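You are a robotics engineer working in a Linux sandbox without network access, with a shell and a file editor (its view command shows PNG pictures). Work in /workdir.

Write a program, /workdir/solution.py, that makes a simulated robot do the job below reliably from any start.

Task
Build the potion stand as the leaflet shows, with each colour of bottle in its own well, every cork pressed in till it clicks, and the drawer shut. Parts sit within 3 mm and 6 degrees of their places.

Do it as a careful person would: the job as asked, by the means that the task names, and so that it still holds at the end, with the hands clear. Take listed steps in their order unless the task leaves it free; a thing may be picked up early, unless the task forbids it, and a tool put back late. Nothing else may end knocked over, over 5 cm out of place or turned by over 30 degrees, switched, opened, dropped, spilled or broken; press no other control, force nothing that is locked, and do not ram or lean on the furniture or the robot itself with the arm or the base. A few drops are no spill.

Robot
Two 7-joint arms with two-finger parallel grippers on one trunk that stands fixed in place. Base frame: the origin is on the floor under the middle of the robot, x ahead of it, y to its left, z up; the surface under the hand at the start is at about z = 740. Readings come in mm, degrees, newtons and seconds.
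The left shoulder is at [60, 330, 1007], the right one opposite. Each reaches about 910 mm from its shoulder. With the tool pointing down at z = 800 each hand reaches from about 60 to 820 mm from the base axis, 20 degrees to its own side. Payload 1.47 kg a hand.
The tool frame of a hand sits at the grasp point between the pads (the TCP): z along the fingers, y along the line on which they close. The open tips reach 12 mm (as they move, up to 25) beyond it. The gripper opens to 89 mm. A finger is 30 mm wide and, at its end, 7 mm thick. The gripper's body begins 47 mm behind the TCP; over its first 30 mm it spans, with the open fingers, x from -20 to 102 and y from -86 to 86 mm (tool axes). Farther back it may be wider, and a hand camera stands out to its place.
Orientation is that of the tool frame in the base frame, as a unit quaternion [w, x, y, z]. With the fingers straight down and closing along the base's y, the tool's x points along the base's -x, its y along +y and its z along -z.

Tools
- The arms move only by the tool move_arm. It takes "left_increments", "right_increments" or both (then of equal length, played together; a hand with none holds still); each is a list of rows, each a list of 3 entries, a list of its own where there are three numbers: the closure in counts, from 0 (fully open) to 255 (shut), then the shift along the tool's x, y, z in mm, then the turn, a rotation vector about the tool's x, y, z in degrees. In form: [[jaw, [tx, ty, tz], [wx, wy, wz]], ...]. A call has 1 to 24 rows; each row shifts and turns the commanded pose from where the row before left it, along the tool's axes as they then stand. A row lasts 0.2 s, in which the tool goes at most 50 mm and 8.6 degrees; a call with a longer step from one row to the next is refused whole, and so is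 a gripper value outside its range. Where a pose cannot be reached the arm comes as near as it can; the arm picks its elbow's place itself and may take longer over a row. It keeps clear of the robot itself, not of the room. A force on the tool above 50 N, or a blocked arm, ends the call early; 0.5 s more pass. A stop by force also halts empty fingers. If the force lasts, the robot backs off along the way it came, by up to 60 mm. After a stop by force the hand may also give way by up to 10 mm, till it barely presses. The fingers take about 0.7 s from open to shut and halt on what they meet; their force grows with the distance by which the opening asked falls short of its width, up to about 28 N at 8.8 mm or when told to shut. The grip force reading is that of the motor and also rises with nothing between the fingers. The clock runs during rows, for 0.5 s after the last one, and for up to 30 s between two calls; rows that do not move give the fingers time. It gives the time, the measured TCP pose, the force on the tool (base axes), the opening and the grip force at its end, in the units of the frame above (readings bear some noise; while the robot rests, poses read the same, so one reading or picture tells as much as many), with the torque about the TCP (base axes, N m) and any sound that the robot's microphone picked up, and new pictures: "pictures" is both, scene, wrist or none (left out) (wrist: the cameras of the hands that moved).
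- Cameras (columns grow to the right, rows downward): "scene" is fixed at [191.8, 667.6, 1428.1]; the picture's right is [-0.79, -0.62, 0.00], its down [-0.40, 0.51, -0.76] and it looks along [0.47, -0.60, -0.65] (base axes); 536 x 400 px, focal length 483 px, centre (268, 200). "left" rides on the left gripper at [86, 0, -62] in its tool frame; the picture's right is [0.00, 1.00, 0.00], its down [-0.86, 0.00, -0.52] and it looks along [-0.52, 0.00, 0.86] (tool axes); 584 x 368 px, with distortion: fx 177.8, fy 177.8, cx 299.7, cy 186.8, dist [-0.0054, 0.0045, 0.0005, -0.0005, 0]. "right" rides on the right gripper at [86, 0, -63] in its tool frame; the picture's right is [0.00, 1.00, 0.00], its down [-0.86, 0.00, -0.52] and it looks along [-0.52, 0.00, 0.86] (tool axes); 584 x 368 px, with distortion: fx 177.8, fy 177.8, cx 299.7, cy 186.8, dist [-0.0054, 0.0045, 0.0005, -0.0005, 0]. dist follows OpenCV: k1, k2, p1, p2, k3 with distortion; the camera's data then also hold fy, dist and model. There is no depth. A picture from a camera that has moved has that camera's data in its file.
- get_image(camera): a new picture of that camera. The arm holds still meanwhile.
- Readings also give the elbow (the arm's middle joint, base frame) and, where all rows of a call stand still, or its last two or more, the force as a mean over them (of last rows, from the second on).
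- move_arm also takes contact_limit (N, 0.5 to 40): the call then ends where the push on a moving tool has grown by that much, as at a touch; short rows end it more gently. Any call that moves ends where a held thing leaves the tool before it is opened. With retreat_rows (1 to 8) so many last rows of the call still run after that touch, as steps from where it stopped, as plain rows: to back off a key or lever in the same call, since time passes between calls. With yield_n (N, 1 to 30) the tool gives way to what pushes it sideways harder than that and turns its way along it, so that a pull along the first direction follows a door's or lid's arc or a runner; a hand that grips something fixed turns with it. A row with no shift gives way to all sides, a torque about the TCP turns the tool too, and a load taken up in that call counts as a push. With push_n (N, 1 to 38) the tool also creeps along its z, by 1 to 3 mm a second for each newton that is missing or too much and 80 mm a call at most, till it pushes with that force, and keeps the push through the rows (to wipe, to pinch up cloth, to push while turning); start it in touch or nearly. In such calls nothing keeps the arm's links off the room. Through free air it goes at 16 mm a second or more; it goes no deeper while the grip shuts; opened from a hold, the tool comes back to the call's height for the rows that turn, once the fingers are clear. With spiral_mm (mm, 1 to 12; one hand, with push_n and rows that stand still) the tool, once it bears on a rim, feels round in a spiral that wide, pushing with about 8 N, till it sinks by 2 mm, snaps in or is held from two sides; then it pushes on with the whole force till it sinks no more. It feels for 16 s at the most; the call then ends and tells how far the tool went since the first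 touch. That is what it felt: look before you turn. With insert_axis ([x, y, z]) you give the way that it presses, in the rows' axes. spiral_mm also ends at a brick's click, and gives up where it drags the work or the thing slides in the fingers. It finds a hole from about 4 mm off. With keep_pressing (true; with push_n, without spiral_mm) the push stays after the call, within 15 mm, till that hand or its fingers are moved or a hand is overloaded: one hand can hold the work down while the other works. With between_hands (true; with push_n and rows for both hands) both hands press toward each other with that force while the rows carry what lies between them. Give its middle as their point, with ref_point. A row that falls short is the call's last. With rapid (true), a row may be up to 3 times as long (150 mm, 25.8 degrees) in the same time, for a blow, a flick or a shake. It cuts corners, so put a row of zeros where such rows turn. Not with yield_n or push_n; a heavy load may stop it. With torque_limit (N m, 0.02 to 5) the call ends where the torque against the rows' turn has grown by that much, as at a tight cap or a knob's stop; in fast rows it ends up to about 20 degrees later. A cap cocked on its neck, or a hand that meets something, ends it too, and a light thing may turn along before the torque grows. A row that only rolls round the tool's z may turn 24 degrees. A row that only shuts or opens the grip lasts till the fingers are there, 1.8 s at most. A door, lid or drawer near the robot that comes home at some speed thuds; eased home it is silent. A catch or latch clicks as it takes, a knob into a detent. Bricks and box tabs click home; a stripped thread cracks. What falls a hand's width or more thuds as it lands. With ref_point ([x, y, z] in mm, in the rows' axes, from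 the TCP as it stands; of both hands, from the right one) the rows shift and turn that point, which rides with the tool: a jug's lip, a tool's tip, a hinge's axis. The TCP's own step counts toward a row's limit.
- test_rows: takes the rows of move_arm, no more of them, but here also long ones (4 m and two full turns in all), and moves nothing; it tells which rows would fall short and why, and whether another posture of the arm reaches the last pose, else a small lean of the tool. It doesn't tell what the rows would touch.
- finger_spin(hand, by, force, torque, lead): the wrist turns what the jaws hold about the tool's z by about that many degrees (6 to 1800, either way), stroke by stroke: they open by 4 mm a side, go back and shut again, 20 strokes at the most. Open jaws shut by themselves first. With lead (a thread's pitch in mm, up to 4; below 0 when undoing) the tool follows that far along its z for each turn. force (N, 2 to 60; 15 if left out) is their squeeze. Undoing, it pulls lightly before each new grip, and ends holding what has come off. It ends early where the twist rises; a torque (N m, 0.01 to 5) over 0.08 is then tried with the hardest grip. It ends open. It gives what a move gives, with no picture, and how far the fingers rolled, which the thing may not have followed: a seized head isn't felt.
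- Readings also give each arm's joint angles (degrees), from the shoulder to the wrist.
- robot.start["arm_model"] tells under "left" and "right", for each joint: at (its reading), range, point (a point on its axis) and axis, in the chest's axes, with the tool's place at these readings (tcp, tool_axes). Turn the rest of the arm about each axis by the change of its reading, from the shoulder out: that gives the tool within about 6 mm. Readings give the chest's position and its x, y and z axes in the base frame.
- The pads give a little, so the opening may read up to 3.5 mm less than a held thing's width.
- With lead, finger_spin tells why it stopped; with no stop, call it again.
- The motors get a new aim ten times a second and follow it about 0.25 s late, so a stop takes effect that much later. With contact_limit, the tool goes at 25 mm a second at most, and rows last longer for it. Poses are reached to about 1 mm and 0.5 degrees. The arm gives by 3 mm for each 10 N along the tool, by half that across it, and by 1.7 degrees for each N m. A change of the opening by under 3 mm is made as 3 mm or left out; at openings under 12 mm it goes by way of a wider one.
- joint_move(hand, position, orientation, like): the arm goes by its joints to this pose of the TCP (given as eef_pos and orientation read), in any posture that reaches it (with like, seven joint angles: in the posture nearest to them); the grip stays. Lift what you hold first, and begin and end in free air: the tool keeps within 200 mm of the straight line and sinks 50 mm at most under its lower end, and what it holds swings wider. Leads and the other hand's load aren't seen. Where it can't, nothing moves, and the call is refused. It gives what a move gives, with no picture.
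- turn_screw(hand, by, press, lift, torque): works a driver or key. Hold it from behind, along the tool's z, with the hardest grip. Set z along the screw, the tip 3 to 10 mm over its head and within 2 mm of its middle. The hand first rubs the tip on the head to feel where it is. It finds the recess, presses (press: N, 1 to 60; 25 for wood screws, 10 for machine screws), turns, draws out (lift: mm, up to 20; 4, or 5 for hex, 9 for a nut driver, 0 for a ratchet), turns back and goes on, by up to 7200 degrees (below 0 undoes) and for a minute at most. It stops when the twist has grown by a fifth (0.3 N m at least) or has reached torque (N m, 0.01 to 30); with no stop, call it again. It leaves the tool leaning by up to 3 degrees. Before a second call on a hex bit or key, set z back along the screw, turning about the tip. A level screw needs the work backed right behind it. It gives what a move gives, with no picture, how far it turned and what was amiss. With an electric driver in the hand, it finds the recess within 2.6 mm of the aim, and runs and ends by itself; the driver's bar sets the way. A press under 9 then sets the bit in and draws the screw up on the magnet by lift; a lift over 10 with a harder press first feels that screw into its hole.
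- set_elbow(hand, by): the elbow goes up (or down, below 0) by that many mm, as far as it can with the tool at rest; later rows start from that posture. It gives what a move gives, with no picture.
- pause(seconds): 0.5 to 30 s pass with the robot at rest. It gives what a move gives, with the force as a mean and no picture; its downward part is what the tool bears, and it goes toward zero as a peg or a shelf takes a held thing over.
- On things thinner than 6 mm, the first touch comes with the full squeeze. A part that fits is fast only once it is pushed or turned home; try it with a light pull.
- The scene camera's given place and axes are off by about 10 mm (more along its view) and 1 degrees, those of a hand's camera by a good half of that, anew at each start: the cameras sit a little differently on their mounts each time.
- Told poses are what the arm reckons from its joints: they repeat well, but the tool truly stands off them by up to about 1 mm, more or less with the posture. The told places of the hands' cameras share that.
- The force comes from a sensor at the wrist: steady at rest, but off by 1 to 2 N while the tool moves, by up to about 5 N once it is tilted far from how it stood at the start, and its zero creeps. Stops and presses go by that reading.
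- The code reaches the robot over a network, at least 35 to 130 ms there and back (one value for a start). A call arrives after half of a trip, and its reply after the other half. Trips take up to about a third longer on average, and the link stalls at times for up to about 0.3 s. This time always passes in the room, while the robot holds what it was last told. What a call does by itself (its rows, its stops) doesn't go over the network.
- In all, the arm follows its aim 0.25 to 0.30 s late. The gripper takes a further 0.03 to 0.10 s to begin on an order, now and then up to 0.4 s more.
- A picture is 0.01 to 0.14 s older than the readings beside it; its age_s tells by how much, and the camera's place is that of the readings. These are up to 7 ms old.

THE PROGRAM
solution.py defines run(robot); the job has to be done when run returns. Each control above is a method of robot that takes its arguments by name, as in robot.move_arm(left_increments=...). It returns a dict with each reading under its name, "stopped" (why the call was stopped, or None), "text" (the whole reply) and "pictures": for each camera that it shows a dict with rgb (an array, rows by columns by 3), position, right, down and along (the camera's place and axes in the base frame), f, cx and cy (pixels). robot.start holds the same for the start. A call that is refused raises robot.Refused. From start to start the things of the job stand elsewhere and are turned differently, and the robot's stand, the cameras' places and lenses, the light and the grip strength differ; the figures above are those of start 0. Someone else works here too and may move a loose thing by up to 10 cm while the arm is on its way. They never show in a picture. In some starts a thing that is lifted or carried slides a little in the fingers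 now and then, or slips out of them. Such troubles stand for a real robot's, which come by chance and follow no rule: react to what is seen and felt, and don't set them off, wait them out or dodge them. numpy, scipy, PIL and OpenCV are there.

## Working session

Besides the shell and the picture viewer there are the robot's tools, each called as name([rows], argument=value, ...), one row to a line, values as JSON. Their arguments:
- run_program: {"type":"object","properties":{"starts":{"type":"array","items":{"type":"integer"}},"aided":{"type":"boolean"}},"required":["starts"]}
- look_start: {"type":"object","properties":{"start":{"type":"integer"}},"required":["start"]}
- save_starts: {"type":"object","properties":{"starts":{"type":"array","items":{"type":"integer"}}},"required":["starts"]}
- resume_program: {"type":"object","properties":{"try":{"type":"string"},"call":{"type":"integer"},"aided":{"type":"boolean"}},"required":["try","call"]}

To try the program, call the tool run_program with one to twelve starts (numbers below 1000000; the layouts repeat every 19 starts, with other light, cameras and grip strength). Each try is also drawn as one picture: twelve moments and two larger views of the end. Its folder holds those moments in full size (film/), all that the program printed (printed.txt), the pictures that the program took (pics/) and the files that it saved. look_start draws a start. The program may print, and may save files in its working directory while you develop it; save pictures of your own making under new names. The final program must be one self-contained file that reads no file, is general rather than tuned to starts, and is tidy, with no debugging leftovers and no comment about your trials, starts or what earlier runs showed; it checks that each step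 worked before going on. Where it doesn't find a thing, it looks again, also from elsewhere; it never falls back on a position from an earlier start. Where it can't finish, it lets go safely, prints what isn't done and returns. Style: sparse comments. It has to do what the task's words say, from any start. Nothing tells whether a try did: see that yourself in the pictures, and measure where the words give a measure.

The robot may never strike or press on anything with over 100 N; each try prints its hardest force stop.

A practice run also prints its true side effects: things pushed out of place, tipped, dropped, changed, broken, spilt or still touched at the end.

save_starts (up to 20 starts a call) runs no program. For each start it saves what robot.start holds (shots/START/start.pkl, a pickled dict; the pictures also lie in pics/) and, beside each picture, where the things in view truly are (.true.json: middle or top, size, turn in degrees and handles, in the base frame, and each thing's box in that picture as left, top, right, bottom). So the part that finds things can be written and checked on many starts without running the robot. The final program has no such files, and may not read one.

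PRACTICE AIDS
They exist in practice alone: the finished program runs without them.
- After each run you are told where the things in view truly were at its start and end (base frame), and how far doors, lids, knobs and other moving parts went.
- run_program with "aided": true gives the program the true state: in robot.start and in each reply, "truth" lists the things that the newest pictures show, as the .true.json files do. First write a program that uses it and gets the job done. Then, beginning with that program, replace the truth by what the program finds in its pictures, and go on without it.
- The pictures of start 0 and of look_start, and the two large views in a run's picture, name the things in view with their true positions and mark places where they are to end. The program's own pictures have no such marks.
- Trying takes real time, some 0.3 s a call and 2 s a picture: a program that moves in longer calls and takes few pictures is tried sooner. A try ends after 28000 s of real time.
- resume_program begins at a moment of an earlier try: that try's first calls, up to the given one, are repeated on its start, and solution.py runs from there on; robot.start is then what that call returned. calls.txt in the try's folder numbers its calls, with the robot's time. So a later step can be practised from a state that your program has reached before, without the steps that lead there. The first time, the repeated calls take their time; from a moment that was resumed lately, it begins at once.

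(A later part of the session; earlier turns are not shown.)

```bash
cd /workdir; ls runs | tail -12; for d in runs/052*; do echo $d; grep -E "DROP|poise|touch|down|slid|drawn|drag" $d/trace.txt | grep -v "set down" | head -8 | cut -c1-190; done 2>/dev/null | head -70
```

```text
051_start134
051_start135
051_start136
052_start119
052_start128
052_start131
052_start132
052_start133
052_start134
052_start135
052_start136
x88
runs/052_start119
[278 396s] DROP [11.2 -5.5  5. ]
[355 537s] poise r tilt45 az0 cam-0.0 room8.0 +2 [473.9  73.3 759.7] [-44.5   1.   -0.4]
[360 563s] touch [-1.   0.3 -1.5] [-0.5 -0.1  0.4]
[361 564s] down [-1.1  0.3 -1.6] [-0.5 -0.4  4.7]
[362 569s] slid [-46.5  -0.1  -4.4] [ 0.  -0.3 -0.2] None
[365 571s] drawn 0.75 887.59 [-1.5  0.  13.9] 0.19
[397 614s] poise r tilt45 az-20 cam0.0 room5.8 +2 [471.9  73.4 759.6] [-42.5   0.8  -0.3]
[402 654s] touch [-2.   0.6 -1.3] [ 0.  -0.2  0.5]
runs/052_start128
[316 453s] DROP [10.3  3.9  5. ]
[348 500s] poise r tilt45 az0 cam0.0 room8.0 +2 [545.6  85.8 759.7] [-43.4  -1.8  -0.4]
[356 530s] touch [-3.5 -0.3 -1.2] [0.8 1.2 0.5]
[357 531s] down [-3.6 -0.1 -1.2] [-0.5  0.3  3.4]
[358 536s] slid [-46.2  -2.   -3.3] [ 1.   1.3 -0.4] None
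[361 538s] drawn 0.7 899.26 [-1.1  1.2 14. ] -0.12
[388 576s] poise r tilt45 az0 cam-0.0 room8.0 +2 [545.   86.8 759.8] [-42.9  -2.6  -0.4]
[398 607s] touch [-3.4 -0.3 -1.3] [1.  1.4 0.5]
runs/052_start131
[270 404s] DROP [ 21.9 -26.1   5. ]
[497 785s] poise r tilt45 az0 cam-0.0 room8.0 +2 [532.9  52.5 760. ] [-44.2   0.   -0.4]
[502 820s] touch [-1.8 -0.5 -1.6] [-0.3 -0.4  0.4]
[503 821s] down [-2.1  0.  -1.6] [-1.4 -1.2  3.3]
[504 826s] slid [-46.5   0.1  -3.6] [-0.3  0.2 -0.5] None
[507 828s] drawn 0.72 873.24 [-1.3 -0.2 14.1] 0.07
[539 879s] poise r tilt45 az0 cam0.0 room8.0 +2 [531.4  51.8 760.2] [-42.7   0.6  -0.5]
[544 903s] touch [-1.7  0.3 -1.5] [-0.1  0.2  0.1]
runs/052_start132
[275 389s] DROP [ 20.5 -11.6   5. ]
[301 422s] poise l tilt45 az0 cam-0.0 room8.0 +2 [454.  -89.5 759.5] [-43.9  -1.4  -0.4]
[308 447s] touch [-2.3  0.2 -1.3] [-0.1  0.1  0.4]
[309 448s] down [-2.3  0.1 -1.4] [-1.9  2.5  6.1]
[310 454s] slid [-47.   -2.8  -3.3] [0.2 0.2 0.1] None
[313 456s] drawn 0.77 889.59 [ 0.2 -1.  14.4] 0.11
[341 495s] poise l tilt45 az0 cam0.0 room8.0 +2 [454.4 -90.4 759.9] [-44.3  -0.7  -0.8]
[350 526s] touch [-2.7  0.4 -1.3] [-0.2  0.3 -0.1]
runs/052_start133
[277 386s] DROP [10.5 -5.9  5. ]
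runs/052_start134
[263 372s] DROP [ 8.7 31.8  5. ]
[289 407s] poise l tilt45 az0 cam-0.0 room8.0 +2 [ 522.7 -106.1  758.9] [-44.4  -1.4   0.3]
[298 444s] touch [-1.9  0.6 -0.5] [-0.1 -0.2  1.7]
[299 444s] down [-2.3 -0.3 -0.6] [-1.4  1.1  5.9]
[300 450s] slid [-47.1  -2.2  -3.5] [ 0.1 -0.1  0.7] None
[303 452s] drawn 0.61 890.03 [-0.  -0.4 13.9] 0.17
[337 503s] poise l tilt45 az0 cam0.0 room8.0 +2 [ 522.3 -106.6  759.3] [-44.   -1.2  -0.2]
[344 530s] touch [-2.3  0.4 -0.8] [-0.2  0.1  1.5]
runs/052_start135
[275 393s] DROP [ 12.7 -31.5   5. ]
runs/052_start136
[263 377s] DROP [ 17.2 -25.8   5. ]
[284 402s] poise r tilt45 az-20 cam-0.0 room6.6 +2 [452.2  29.3 760.1] [-43.6   3.1  -0.2]
[296 434s] touch [-1.   1.1 -1.5] [-0.6  0.5  0. ]
[297 435s] down [-1.2  1.3 -1.6] [-1.2 -1.4  6.1]
[298 440s] slid [-46.2   4.8  -4.4] [-0.4  0.5  0. ] None
[301 442s] drawn 0.69 950.21 [-2.2 -0.3 13.8] -0.05
[333 489s] poise r tilt45 az-20 cam0.0 room6.3 +2 [450.3  28.9 760. ] [-41.6   3.5  -0.2]
[342 518s] touch [-2.6  1.5 -1.1] [-0.3  0.5  0.2]
```

```bash
cd /workdir; cat src/72_hunt.py; cat t119.py t120.py; cat harness.py | head -80
```

```text
class Hunt:
    """Finds a thing that may lie anyhow, or on other things: random poses climb on its colour and its edges."""

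    def __init__(self, world, views, thing):
        self.world, self.views, self.thing, self.rng = world, views, thing, np.random.default_rng(len(views))
        self.others = world.solids([thing])
        self.middle = thing.shape.filling.mean(0)
        self.body, self.hull = thing.shape.filling[:24] - self.middle, corners(thing.shape.boxes) - self.middle
        pick = self.rng.permutation(len(thing.shape.samples))[:400 if thing.shape in ROUND else 130]
        self.samples = thing.shape.samples[pick] - np.outer((1, 0, 0, 0), self.middle)
        self.creases = thing.shape.styles[pick, 0] == 0
        self.clues = [self.clue(view) for view in views]

    def clue(self, view):
        """In cells of 4 pixels: how deep the view goes, and how much more like the thing it is than expected."""
        v, u = np.mgrid[1.5:view.size[1]:4, 1.5:view.size[0]:4]
        eye, rays = view.pose[:3, 3], view.rays(np.c_[u.ravel(), v.ravel()])
        depth, mat = (first_hit(eye, rays, boxes).reshape(u.shape) for boxes in
                      (joined(view.blockers, self.others), box(*MAT_SPAN, (-1, 0), self.world.board.pose)))
        like = cv2.resize(np.float32(likeness(view.image, view.white, self.thing.tint)), u.shape[::-1],
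                          interpolation=cv2.INTER_AREA)
        return view, depth, like - (mat >= depth) * np.quantile(like[mat >= depth], 0.7)

    def tinted(self, P):
        total = 0.0
        for view, depth, like in self.clues:
            C = carry(inv(view.pose), P)
            cell, shown = self.cells(view, view.pixels(C), C, depth)
            total = total + np.where(shown, like[cell[0] // 4, cell[1] // 4], 0.15)
        return total / len(self.clues)

    @staticmethod
    def cells(view, uv, C, depth):
        u, v = np.moveaxis(np.clip(uv + 0.5, 0, view.size - 1).astype(int), -1, 0)
        inside = (u > 0) & (v > 0) & (u < view.size[0] - 1) & (v < view.size[1] - 1)
        return (v, u), inside & (C[..., 2] > 20) & (C[..., 2] < depth[v // 4, u // 4] + 3)

    def score(self, R, p, count):
        """For the middle at p; count is how many edge samples are used."""
        if len(p) > 1500:
            return np.concatenate([self.score(R[i:i + 1500], p[i:i + 1500], count) for i in range(0, len(p), 1500)])
        S, match, seen = self.samples[:count], 0.0, 0.15 * count * len(self.views)
        for view, depth, _ in self.clues if count else ():
            T = inv(view.pose)
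            axes, origin = (T[:3, :3] @ R).transpose(0, 2, 1), carry(T, p)[:, None]
            C = S[:, 0] @ axes + origin
            uv = view.pixels(C)
            along = view.pixels(C + S[:, 1] @ axes) - uv
            eye = -(axes * origin).sum(2)
            first, second = (eye @ S[:, k].T > (S[:, k] * S[:, 0]).sum(1) for k in (2, 3))
            cell, shown = self.cells(view, uv, C, depth)
            shown &= (first ^ second) | (first & self.creases[:count])
            direction = (np.rint(np.arctan2(along[..., 1], along[..., 0]) * 8 / np.pi).astype(int) + 4) % 8
            match = match + (view.nearness[direction, cell[0], cell[1]] * shown).sum(1, dtype=float)
            seen = seen + shown.sum(1)
        low = (R[:, 2] @ self.hull.T).min(1) + p[:, 2] - self.world.board.pose[2, 3]
        colour = self.tinted(self.body @ R.transpose(0, 2, 1) + p[:, None]).mean(1)
        return match / (seen + 1e-9) + 0.4 * colour + np.minimum(low + 8, 0) / 50 - np.maximum(low - 20, 0) / 800

    def guesses(self, centre, half, n):
        """Turned as it was last or as it can rest, give or take a tilt, or anyhow; placed where its colour shows."""
        rng, ground = self.rng, self.world.board.pose[2, 3]
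        P = np.vstack([patch(span(centre[0], half), span(centre[1], half), 5, ground + z) for z in range(0, 110, 6)])
        weight = np.maximum(self.tinted(P), 0.05) ** 4 * np.exp((ground - P[:, 2]) / 40)
        p = P[rng.choice(len(P), n, p=weight / weight.sum())] + rng.normal(size=(n, 3)) * 4
        rests = rng.choice(RESTS[self.thing.shape] + [np.eye(4)], n)[:, :3, :3]
        R = Rotation.from_rotvec(rng.uniform(0, 2 * np.pi, (n, 1)) * UP).as_matrix() @ rests
        if self.thing.pose is not None:
            R[::5] = self.thing.pose[:3, :3]
        return Rotation.from_rotvec(rng.normal(size=(n, 3)) * rng.choice((0.08, 0.2, 0.7), (n, 1))).as_matrix() @ R, p

    def climb(self, R, p, reach, count):
        """Each pose takes the best of some random steps, turning about some point of the thing."""
        k, size = 24, np.linalg.norm(self.hull, axis=1).max()
        steps = self.rng.normal(size=(len(p), k, 2, 3)) * reach * (self.rng.random((len(p), k, 2, 3)) < 0.5)
        steps[:, 0] = 0
        turns = Rotation.from_rotvec(steps[:, :, 0].reshape(-1, 3) * 1.5 / size).as_matrix()
        S = R[:, None] @ turns.reshape(-1, k, 3, 3)
        pivots = self.samples[self.rng.integers(0, len(self.samples), (len(p), k)), 0, :, None]
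        q = p[:, None] + ((R[:, None] - S) @ pivots + R[:, None] @ steps[:, :, 1, :, None])[..., 0]
        score = self.score(S.reshape(-1, 3, 3), q.reshape(-1, 3), count).reshape(-1, k)
        best = np.arange(len(p)), score.argmax(1)
        return S[best], q[best], score[best]

    def merit(self, fit):
        """How much speaks for a fit; only the colour of the drawer's knob tells its front from its back."""
        boxes, evidence = placed(fit.shape.boxes, fit.pose), (fit.support - 0.45) * fit.seen
        if fit.shape is DRAWER:
            knob = boxes[-1:, 3]
            for view in self.views:
                if view.shows(knob, joined(self.others, boxes[:-4]))[0]:
                    u, v = np.rint(view.project(knob[0])).astype(int)
                    evidence += 60 * (likeness(view.image[v - 1:v + 2, u - 1:u + 2], view.white, BRASS).mean() - 0.25)
        firm = self.world.obstacles([self.thing, self.world.board, *self.world.nudgeable(self.thing)])
        in_slots = min(self.thing.depth, 12) * (fit.pose[2, 2] > 0.95)
        return evidence if max(box_gap(placed(boxes, shift(z=k)), firm) for k in (0, in_slots)) > -3.5 else -np.inf

    def fitted(self, pose):
        fit = Fit(self.thing.shape, pose, [3, 3, 3, 4, 4, 4], frame(carry(pose, self.middle)))
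        Problem(self.views, [fit], grown(self.others, 1), steady=True).solve()
        return fit

    def run(self, centre, half):
        R, p = self.guesses(centre, half, 60000)
        for count, keep, crowd in (0, 20000, 1000), (len(self.samples) // 3, 600, 25):
            order = np.argsort(-self.score(R, p, count))
            cells = p[order] // 30 @ (1e4, 1e2, 1)
            best = order[np.sort(np.concatenate([np.nonzero(cells == c)[0][:crowd] for c in np.unique(cells)]))[:keep]]
            R, p = R[best], p[best]
        for keep, reach, share in (240, 6, 3), (100, 4.5, 2), (50, 4, 1), (24, 3, 1), (8, 1.5, 1):
            for _ in range(1200 // len(p) + 1 if len(p) > 100 else 8):
                R, p, score = self.climb(R, p, reach, len(self.samples) // share)
            order = np.argsort(-score)
            R, p = R[order], p[order]
            close = (np.linalg.norm(p - p[:, None], axis=2) < 5) & (np.einsum("aij,bij->ab", R, R) > 2.97)
            best = np.nonzero(~np.tril(close, -1).any(1))[0][:keep]
            R, p = R[best], p[best]
        best = max([self.fitted(frame(b, a) @ frame(-self.middle)) for a, b in zip(R, p)], key=self.merit)
        centre = frame((0, 0, self.middle[2] + (self.hull[:, 2].min() + self.hull[:, 2].max()) / 2))
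        flips = [best.pose @ centre @ spin(axis, 180) @ inv(centre) for axis in "xyz"]
        best = max([best, *map(self.fitted, flips + [best.pose])], key=self.merit)
        log("hunt", best.pose[:3, 3], best.pose[:3, 2], best.support, best.seen, self.merit(best))
        return best if best.support > 0.57 and self.merit(best) > 0.4 * np.ptp(self.hull, axis=0).max() else None
exec(open('d.py').read()); exec(open('off2.py').read()); run=sys.argv[1]
b,V=cached(run); print(b.board.pose[:3,3])
for t in b.parts: t.lost=True
for h in b.hands:
    x,y,z=h.chain.points[0]; h.pose=h.aimed=shift(x+170,y*1.7,z+80)@aim(0); h.q=h.chain.postures(h.pose)[0]
s=b.sign
for d in (0,44):
    b.base.pose=b.board.pose@shift(-d,0,BASE_THICKNESS)
    for t in [*b.sides,*b.shelves]:
        t.pose=b.base.pose@t.seat; t.placed=t.done=True; t.lost=False
    for rest in resting(s):
        print('d',d,'arch toward',np.round(rest[:3,2]))
        for y in (-45,-20,0,20,45):
            row=''
            for x in range(40,104,4):
                s.pose=b.board.pose@shift(x,y,0)@rest; s.lost=False
                row+='  -' if box_gap(s.boxes(),b.solids([s]))<-0.5 else '%3d'%len(list(islice(b.picks(s,placed(b.obstacles([s]),shift(z=-1.6))),9)))
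            print('%4d'%y,row)
exec(open('d.py').read()); exec(open('off2.py').read()); run=sys.argv[1]
b,V=cached(run); print(b.board.pose[:3,3])
for t in b.parts: t.lost=True
for h in b.hands:
    x,y,z=h.chain.points[0]; h.pose=h.aimed=shift(x+170,y*1.7,z+80)@aim(0); h.q=h.chain.postures(h.pose)[0]; h.open=lambda o:None
def stop(stance,pose,q): raise Trouble('would approach')
b.approach=stop
s=b.sign
for d in (0,44):
    b.base.pose=b.board.pose@shift(-d,0,BASE_THICKNESS)
    for t in [*b.sides,*b.shelves]:
        t.pose=b.base.pose@t.seat; t.placed=t.done=True; t.lost=False
    for x,y in ((99,56),(100,0),(84,-30),(60,10),(56,-40)) if d else [(90,0)]:
        s.pose=b.board.pose@shift(x,y,0)@resting(s)[0]; s.lost=False; t=time.time()
        try: b.fetch(s)
        except Trouble as e: print(d,x,y,e,time.time()-t)


# ================= development harness (not part of the final program)
import pickle as _pk, json as _js, os as _os, time as _tm, copy as _cp, traceback as _tb
np.set_printoptions(precision=2, suppress=True, linewidth=170, legacy="1.25")
def _pack(r):
    if not isinstance(r, dict) or not r.get('pictures'): return r
    return dict(r, pictures={k: dict(p, rgb=cv2.imencode('.png', p['rgb'])[1]) for k, p in r['pictures'].items()})
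def _unpack(r):
    if not isinstance(r, dict) or not r.get('pictures'): return r
    return dict(r, pictures={k: dict(p, rgb=cv2.imdecode(p['rgb'], 1)) for k, p in r['pictures'].items()})
def _load(path):
    out = []
    with open(path + '/log.pkl', 'rb') as f:
        while True:
            try: out.append(_pk.load(f))
            except Exception: return out
class EndOfLog(BaseException): pass
class _Refused(Exception): pass
class Tape:
    """Replays a log up to a call, then goes on with the live robot, recording."""
    def __init__(s, robot=None, path=None, upto=None):
        s.robot, s.n, s.clock = robot, 0, 0
        s.Refused = robot.Refused if robot else _Refused
        s.old = _load(path) if path else []
        if upto is not None: s.old = s.old[:upto + 1]
        s.start = _unpack(s.old[0]) if s.old else robot.start
        s.f = open('log.pkl', 'wb') if robot else None
        s.put(_pack(s.start))
    def put(s, x):
        if s.f: _pk.dump(x, s.f); s.f.flush()
    def __getattr__(s, name):
        def call(**kw):
            s.n += 1
            if s.n < len(s.old):
                nm, k0, r = s.old[s.n]
                if nm != name or k0.get('hand', k0.get('camera')) != kw.get('hand', kw.get('camera')): raise EndOfLog(f'call {s.n}: log has {nm}, program wants {name}')
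                s.put((nm, k0, r)); r = _unpack(r)
            elif s.robot is None: raise EndOfLog(f'end of log at {s.n}')
            else:
                try: r = getattr(s.robot, name)(**kw)
                except s.Refused as e: r = str(e)
                s.put((name, kw, _pack(r)))
            if isinstance(r, str): raise s.Refused(r)
            s.clock = r.get('clock', s.clock)
            return r
        return call
import builtins as _bi
TAPE = None
def print(*a, **k):
    _bi.print(f'[{TAPE.n} {TAPE.clock:.0f}s]' if TAPE else '', *[round(float(x), 2) if isinstance(x, (float, np.floating)) else x for x in a], flush=True, **k)
_LOG = None
def log(*a):
    global _LOG
    f = lambda x: round(float(x), 2) if isinstance(x, (float, np.floating)) else x.round(1) if isinstance(x, np.ndarray) else x
    if TAPE and TAPE.robot:
        _LOG = _LOG or open('trace.txt', 'w')
        _bi.print(f'[{TAPE.n} {TAPE.clock:.0f}s]', *map(f, a), file=_LOG, flush=True)
    else: _bi.print(*map(f, a))
def sound(hand):
    return [l for l in hand.text.splitlines() if not l.startswith(("left", "right", "chest", "clock", "stopped in row"))]
def tell(s):
    z = s.pose[:3, 2]
    return f"{s.hand.side[0]} tilt{np.degrees(np.arccos(min(1, -z[2]))):.0f} az{np.degrees(np.arctan2(z[1], z[0])):.0f} cam{s.pose[2, 0]:.1f} room{s.room:.1f} +{s.opening - s.grip.width:.0f}"
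_run = run
def run(robot):
    global TAPE
    cfg = _js.load(open('/workdir/devcfg.json'))
    resumed = robot.start.get('clock', 0) > 0
    TAPE = Tape(robot, '/workdir/runs/' + cfg['try'] if resumed else None, cfg['call'] if resumed else None)
    if _os.path.exists('/workdir/hook.py'): exec(open('/workdir/hook.py').read(), globals())
    t = _tm.time()
    try: _run(TAPE)
    except BaseException: _bi.print(_tb.format_exc())
    print('real time', _tm.time() - t, 'cpu', _tm.process_time())
_views = []
_om, _ol = Builder.measure, World.look
def _look(s, h):
    v = _ol(s, h); _views.append(v); del _views[:-2]
    _snap(s, 'look', h.side, _state(s), [])
```

```bash
cd /workdir; cat src/70_find.py; cat d.py off2.py
```

```text
# ---------------------------------------------------------------- finding things

FIXED = [1e-3] * 6
BRASS = (0.25, -1.0)
ON_END, OVER, FLAT = spin("y", 90), spin("x", 180), spin("x", 90)
RESTS = {BOTTLE: [np.eye(4), ON_END], CORK: [ON_END, OVER], DRAWER: [np.eye(4), OVER, ON_END],
         SIDE: [FLAT, inv(FLAT)], SIGN: [ON_END, inv(ON_END)],
         LOWER_SHELF: [np.eye(4), OVER, ON_END, inv(ON_END)], UPPER_SHELF: [np.eye(4), OVER, ON_END, inv(ON_END)]}


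def sweep(views, shape, seeds, half, step, others=joined(), most=200):
    """Slides each seed pose over a level grid; the best pose of each with its score, best first."""
    line = np.arange(-half, half + 0.1, step)
    grid = np.array([(x, y, 0) for x in line for y in line])
    found = []
    for seed in seeds:
        score, total = 0.0, 4.0
        for view in views:
            P, _, normal, _, weight = view.outline(shape, seed, others, most)
            if len(P):
                score, total = score + view.match(P + grid[:, None], normal, weight), total + weight.sum()
        if total > 4:
            found.append((np.max(score) / total, moved(seed, grid[np.argmax(score)])))
    return sorted(found, key=lambda f: -f[0])


def finger_fit(hand, picture):
    view = View(picture, hand.mount, joined(), (0.05, 0.03))
    return Fit(finger_edges(hand.opening), hand.pose, FIXED, views=[view])


def align_camera(hand, fingers):
    """Finds where the camera really sits from the outlines of its own fingers; says how well these agree."""
    views, grid = [f.views[0] for f in fingers], np.array(list(product(np.arange(-21, 22, 3.0), repeat=3)))
    hand.mount.x, score, tries = np.zeros(6), 0.0, []
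    for f, view in zip(fingers, views):
        P, _, normal, _, weight = view.outline(f.shape, f.pose)
        score = score + view.match(P - (grid @ view.told[:3, :3].T)[:, None], normal, weight)
    for start in grid[np.argsort(-score)[:6]]:
        hand.mount.x = np.r_[start, 0, 0, 0]
        Problem(views, fingers, mounts=True).solve((4, 3, 2, 1.5))
        tries.append((np.mean([f.support for f in fingers]), hand.mount.x))
    support, hand.mount.x = max(tries, key=lambda t: t[0])
    return support


def find_board(views):
    seeds = [shift(x, y, TABLE_HEIGHT + MAT_THICKNESS) @ spin("z", a)
             for x, y, a in product(range(330, 800, 80), range(-240, 250, 80), range(-12, 13, 3))]
    fits = []
    for _, seed in sweep(views, BOARD, seeds, 40, 8, most=300)[:6]:
        fit = Fit(BOARD, seed, [8, 8, 4, 0.2, 0.2, 2])
        fit.scatter(views)
        for view in views:
            view.wobble = Unknown([1, 1, 1, 0.6, 0.6, 0.6])
        Problem(views, [fit]).solve((5, 4, 3, 2, 1.5))
        fits.append(fit)
    return max(fits, key=lambda f: f.support, default=None)


def likeness(rgb, white, tint):
    """From 0 to 1, how well colours agree with a tint: (red, blue) against green, as logarithms over the mat's."""
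    light = np.log((np.maximum(rgb, 0) + 6) / (white + 6))
    chroma, size = light[..., ::2] - light[..., 1:2], np.linalg.norm(tint)
    along = chroma @ unit(tint)
    aside = chroma @ (unit(tint)[::-1] * (1, -1))
    return np.clip(2.5 * along / size - 0.75, 0, 1) * np.exp(-(aside / (0.06 + 0.15 * np.abs(along))) ** 2)


def colouring(views, thing, pose, others):
    """From 0 to 1, how much of what the views would show of a thing in this pose has its colour."""
    P, likes = carry(pose, thing.shape.filling), []
    for view in views:
        u, v = np.rint(view.project(P[view.shows(P, others)])).astype(int).T
        likes.extend(likeness(view.image[v, u], view.white, thing.tint))
    return sum(likes) / (len(likes) + 12)


def resting(thing):
    """The ways in which a thing can lie on a level top: frames with their origin under its middle."""
    poses = []
    for R in RESTS[thing.shape]:
        P = corners(placed(thing.shape.boxes, R))
        middle = (P.min(0) + P.max(0)) / 2
        poses.append(shift(-middle[0], -middle[1], -P[:, 2].min()) @ R)
    return poses


class Hues:
    """The hues that some views show where a shape rests, apart from those of known things."""

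    DISC = np.array([c for c in product(np.linspace(-1, 1, 35), repeat=2) if np.hypot(*c) <= 1])

    def __init__(self, views, shape, p, others):
        self.shape, self.samples, size = shape, [], np.ptp(corners(shape.boxes), axis=0).max()
        for view in views:
            eye = view.pose[:3, 3]
            P = p + 0.3 * size * UP + (6 + size) * self.DISC @ np.linalg.svd([p - eye])[2][1:]
            P = P[view.shows(P) & (first_hit(eye, P - eye, others) > 2)]
            if len(P) > 60:
                rgb = cv2.remap(view.image, np.float32([view.project(P)]), None, cv2.INTER_LINEAR)[0]
                hue = np.log((rgb[:, ::2] + 6) / (rgb[:, 1:2] + 6))
                self.samples.append((eye, P - eye, (hue - hue.mean(0)) / np.sqrt(hue.var(0).sum() + 1e-5)))

    def contrast(self, pose):
        """From 0 to 1, how much of their spread the shape's outline explains in this pose."""
        total = 0.0
        for eye, rays, hue in self.samples:
            inside = first_hit(eye, rays, placed(self.shape.boxes, pose)) < 2
            total += ((inside @ hue / len(hue)) ** 2).sum() / (inside.var() + 1e-3)
        return total / max(len(self.samples), 1)


class Search:
    """Finds loose things in a set of views: first by colour, seen from above, then by their edges."""

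    STEP = 2.5

    def __init__(self, world, views, centre, half):
        self.world, self.views, self.fits = world, views, {}
        n = int(half / self.STEP)
        self.grid = patch(span(centre[0], n * self.STEP), span(centre[1], n * self.STEP), self.STEP - 1e-6)
        self.grid = self.grid.reshape(2 * n + 1, -1, 3)

    @cached_property
    def maps(self):
        """Each view laid onto a plane just over the mat, with the weight that its cells have."""
        P = self.grid.reshape(-1, 3) + (self.world.board.pose[2, 3] + 4.5) * UP
        out = []
        for view in self.views:
            weight = np.clip((460 - np.linalg.norm(P - view.pose[:3, 3], axis=1)) / 250, 0, 1) ** 2
            near = np.nonzero(weight)[0]
            weight[near] *= view.shows(P[near], grown(self.world.solids(), 1.5))
            uv = np.float32(view.project(P)).reshape(*self.grid.shape[:2], 2)
            top = cv2.remap(view.image, uv, None, cv2.INTER_LINEAR, borderMode=cv2.BORDER_REPLICATE)
            out.append((top, np.float32(weight).reshape(top.shape[:2]), view.white))
        return out

    def spots(self, thing):
        """The likeliest places of a thing on the bench, by its colour."""
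        size = np.sort(np.ptp(corners(thing.shape.boxes), axis=0))[1] / self.STEP
        heat = total = 0.0
        for top, weight, white in self.maps:
            like = likeness(top, white, thing.tint)
            if thing.shape is CORK:
                plain = cv2.medianBlur(np.uint8(np.clip(top, 0, 255)), 15)
                odd = np.linalg.norm(np.log((top + 6) / (plain + 6.0)), axis=2)
                like = like * np.clip(odd / 0.4 - 0.15, 0, 1)
            heat = heat + np.sqrt(cv2.GaussianBlur(np.float32(like * (weight > 0)), (0, 0), size / 3)) * weight
            total = total + weight
        heat = np.float32(heat / (total + 0.1))
        if thing.shape is CORK:
            heat -= 0.7 * np.maximum(*[cv2.morphologyEx(heat, cv2.MORPH_OPEN, np.ones(k)) for k in ((1, 19), (19, 1))])
        peaks = np.argwhere((heat == cv2.dilate(heat, np.ones((int(size) | 1,) * 2))) & (heat > 0.2))
        spots = [(heat[i, j], self.grid[i, j] + self.world.height(self.grid[i, j]) * UP) for i, j in peaks]
        others = self.world.solids([thing, *self.world.nudgeable(thing)])
        free = [s for s in spots if point_gaps(s[1][None] + 4.5 * UP, others).min() > 1]
        return sorted(free, key=lambda s: -s[0])[:12]

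    def nearest(self, p, others):
        views = [v for v in self.views if v.shows(p[None] + 10 * UP, others, 8)[0]]
        return sorted(views, key=lambda v: np.linalg.norm(v.pose[:3, 3] - p))

    def fit(self, thing, p):
        """The best fit, by edges and by hue, of a bottle or cork that rests near a point."""
        others = grown(self.world.solids([thing]), 1)
        views, size = self.nearest(p, others)[:4], np.ptp(corners(thing.shape.boxes), axis=0).max()
        levels = {self.world.height(p + turn("z", a) @ (10, 0, 0)) for a in range(0, 360, 90)}
        seeds = [shift(*p[:2], z) @ spin("z", a) @ rest for z, rest in product(levels, resting(thing))
                 for a in range(0, 360, 360 if abs(rest[2, 2]) > 0.9 else 20)]
        hues = Hues(views, thing.shape, p, others)

        def merit(edges, pose):
            P = corners(placed(thing.shape.boxes, pose))
            return edges + hues.contrast(pose) - 0.004 * (P[:, 2].min() - self.world.height(P.mean(0))) ** 2

        seeds = sweep(views, thing.shape, seeds, 11 + size / 7, 1.5 + size / 80, others)
        fits = [Fit(thing.shape, seed, [3, 3, 0.5 * len(views), 4, 4, 10], views=views)
                for _, seed in sorted(seeds, key=lambda s: -merit(3 * s[0], s[1]))[:6]]
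        for fit in fits:
            Problem(views, [fit], others, steady=True).solve()
        return max(fits, key=lambda f: merit(f.support, f.pose), default=None)

    def rival(self, thing, fit):
        """A fit of a bottle or cork on the bench that is turned otherwise than this one and clearly better; or None."""
        P, others = corners(fit.boxes()), grown(self.world.solids([thing]), 1)
        p = np.r_[P.mean(0)[:2], self.world.height(P.mean(0))]
        new = self.fit(thing, p) if P[:, 2].min() < p[2] + 3 else None
        if new and new.pose[:3, 2] @ fit.pose[:3, 2] < 0.9 and box_gap(new.boxes(), others) > -4:
            hues = Hues(self.views, thing.shape, p, others)
            if new.support + hues.contrast(new.pose) > fit.support + hues.contrast(fit.pose) + 0.1:
                return new
        return None

    def on_bench(self, thing, least=0.48):
        """The best fit of a bottle or cork that rests on the bench; places that have misled before count for less."""
        best, most, others = None, 0.1, self.world.solids([thing, *self.world.nudgeable(thing)])
        for heat, p in self.spots(thing):
            if heat > most:
                key = thing.shape, *p
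                if key not in self.fits:
                    self.fits[key] = self.fit(thing, p)
                fit = self.fits[key]
                if fit and fit.support > least and fit.seen > 30 and box_gap(fit.boxes(), others) > -3.1:
                    merit = heat * fit.support * 0.75 ** self.world.doubts(fit.pose)
                    if merit > most:
                        best, most = fit, merit
        return best

    def faintly(self, thing):
        """Like on_bench, for a poor picture or little contrast; a close view has the last word."""
        return self.on_bench(thing, 0.36) if thing.shape in ROUND else None

    def anywhere(self, thing):
        places = [] if thing.pose is None else [thing.pose[:3, 3] * (1, 1, 0) + self.world.board.pose[2, 3] * UP]
        for _, p in self.spots(thing):
            if len(places) < 4 and all(np.linalg.norm(p - other) > 90 for other in places):
                places.append(p)
        for p in places:
            views = self.nearest(p, joined())[:5]
            fit = Hunt(self.world, views, thing).run(p, 120) if len(views) > 1 else None
            if fit:
                return fit
        return None

    def find(self, thing, way=None):
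        """Gives a thing its pose if it is there; says whether it was."""
        fit = (way or (Search.on_bench if thing.shape in ROUND else Search.anywhere))(self, thing)
        if fit:
            twins = [fit.pose, fit.pose @ spin("z", 180)][:1 + (thing.shape in (*SHELVES, SIGN))]
            thing.pose, thing.lost = min(twins, key=lambda T: thing.pose is None or gap(T, thing.pose)[1]), False
            for cork in self.world.nudgeable(thing):
                cork.lost = box_gap(cork.boxes(), thing.boxes()) < -2.5
            log("found", thing.name, fit.pose[:3, 3], fit.pose[:3, 2], fit.support)
        return fit is not None
"""All dev helpers in one namespace: exec(open('d.py').read())"""
exec(open('/workdir/dev.py').read())
exec(compile(open('/workdir/harness.py').read(),'harness.py','exec'))
import io,contextlib,os
def stock(path,fresh=False):
    path='/workdir/runs/'+path; c=path+'/stock.pkl'; b=Builder(Tape(None,path))
    if fresh or not os.path.exists(c):
        b.calibrate(); V=b.take_stock()
        pickle.dump(([(t.pose,t.lost) for t in b.things],[(h.mount.x,h.white) for h in b.hands]),open(c,'wb'))
    P,H=pickle.load(open(c,'rb'))[-2:]
    for t,p in zip(b.things,P): t.pose,t.lost=p
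    for h,p in zip(b.hands,H): h.mount.x,h.white=getattr(p[0],'x',p[0]),p[1]
    return b
def replay(path,upto=None,quiet=True):
    """Replays a run up to a call; returns the Builder and the views taken."""
    seen=[]; keep=[]
    o1,o2=World.look,Builder.__init__
    def look(s,h): v=o1(s,h); seen.append(v); v.n=s.robot.n; return v
    def init(s,r): keep.append(s); o2(s,r)
    World.look,Builder.__init__=look,init
    try:
        with contextlib.redirect_stdout(io.StringIO() if quiet else sys.stdout): _run(Tape(None,'/workdir/runs/'+path,upto))
    except (EndOfLog,Trouble) as e: print(e)
    World.look,Builder.__init__=o1,o2
    return keep[0],seen
_logs={}
def getlog(path):
    if path not in _logs: _logs[path]=_load('/workdir/runs/'+path)
    return _logs[path]
def states(path):
    out=[]
    with open(f'/workdir/runs/{path}/states.pkl','rb') as f:
        while True:
            try: out.append(pickle.load(f))
            except Exception: return out
def at(path,n,when='post',kind=None):
    """Builder, thing and views at the last measure/look up to call n."""
    S=[s for s in states(path) if s['n']<=n and kind in (None,s['kind'])][-1]; L=getlog(path); n=S['n']
    class R: start=_unpack(L[0]); Refused=_Refused
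    b=Builder(R); by={t.name:t for t in b.things}
    for t,(nm,p,l,pl) in zip(b.things,S[when]): t.pose,t.lost,t.placed,t.done=p,l,pl,pl
    for h,(p,q,o,m,ld,w),wh in zip(b.hands,S['hands'],S['white']):
        h.pose,h.aimed,h.q,h.opening,h.mount.x,h.width,h.white=p,p,q,o,m,w,wh
        if ld: h.load,h.grip=by[ld],inv(p)@by[ld].pose
    V=[]
    for k,w in zip((n-1,n),S['wob']) if S['kind']=='measure' else [(n,np.zeros(6))]:
        h=getattr(b,L[k][1]['camera'])
        v=View(_unpack(L[k][2])['pictures'][h.side],h.mount,joined(h.own_blockers(h.pose),grown(b.other(h).solid(),1))); v.white=h.white
        if when=='post': v.wobble.x=w
        V.append(v)
    return b,by.get(S['thing']),V
"""Rebuilds the stock-taking of a final run from its pictures: exec after d.py."""
def picture(run,nm):
    j=glob.glob(f'/workdir/runs/{run}/pics/{nm}*.json')[0]; c=json.load(open(j)); c['rgb']=cv2.imread(j.replace('.json','.png'))[:,:,::-1].copy()
    return c, j.split('_')[-1][:-5]
def pview(b,run,nm,opening=89):
    c,side=picture(run,nm); h=getattr(b,side); h.pose=camera_pose(c)@inv(h.camera); h.opening=opening
    v=View(c,h.mount,h.own_blockers(h.pose)); v.nm=nm
    if not b.board.lost:
        P=carry(b.board.pose,patch((-190,110),span(0,350),20))
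        u,w=np.rint(v.project(P[v.shows(P+UP,b.solids())])).astype(int).T
        if h.white is None or len(u)>150: h.white=np.median(v.image[w,u] if len(u)>20 else v.image.reshape(-1,3),0)
        v.white=h.white
    return v
def rebuild(run,last):
    s=pickle.load(open('/workdir/shots/0/start.pkl','rb'))
    st=run.split('start')[1]
    if os.path.exists(f'/workdir/shots/{st}/start.pkl'): s=pickle.load(open(f'/workdir/shots/{st}/start.pkl','rb'))
    class R: start=s; Refused=_Refused
    b=Builder(R); names=sorted((os.path.basename(j)[:-5] for j in glob.glob(f'/workdir/runs/{run}/pics/*.json')),key=lambda n:int(n.split('_')[0]))
    names=[n for n in names if not n.startswith('000')]; views=[]
    for h,ns in zip(b.hands,(names[:3],names[3:6])):
        fs=[]
        for n,o in zip(ns,(18,50,88.9)):
            c,_=picture(run,n); h.pose=camera_pose(c)@inv(h.camera); h.opening=o; fs.append(finger_fit(h,c))
        print('align',align_camera(h,fs)); b.fingers+=fs; views.append(b.view(h,c))
    bd=find_board(views); b.board.pose,b.board.lost=bd.pose,False
    keep=[]
    def survey(*a):
        for n in names[6:]:
            if int(n.split('_')[0])>last: break
            keep.append(pview(b,run,n)); yield keep[-1]
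    b.survey=survey; b.take_stock()
    return b,keep
def cached(run):
    st=run.split('start')[1]
    class R: start=pickle.load(open(f'/workdir/shots/{st}/start.pkl','rb')); Refused=_Refused
    b=Builder(R); P,Hs,Vs=pickle.load(open(f'/tmp/ds/{run}.pkl','rb')); V=[]
    for t,p in zip(b.things,P): t.pose,t.lost=p
    for h,p in zip(b.hands,Hs): h.mount.x,h.white=p
    for nm,w,wh in Vs:
        v=pview(b,run,nm); v.wobble.x,v.white=w,wh; V.append(v)
    return b,V
def truths(st):
    out={}
    for f in glob.glob(f'/workdir/shots/{st}/pics/*.true.json'):
        for t in json.load(open(f))['things']: out[(t['name'],*t['centre'])]=t
    return list(out.values())
def pair(b,run,names,openings):
    """Sets both hands as in a pair of pictures and makes b.look return these."""
    P={}
    for nm,o in zip(names,openings):
        c,side=picture(run,nm); h=getattr(b,side); h.pose=h.aimed=camera_pose(c)@inv(h.camera); h.opening=o; P[h]=c
        Q=h.chain.postures(h.pose); h.q=Q[0] if len(Q) else h.q
        if h.load: h.load.pose=h.pose@h.grip
    out=[]
    def look(h):
        v=b.view(h,P[h]); v.white=h.white; out.append(v); return v
    b.look=look
    return out
```

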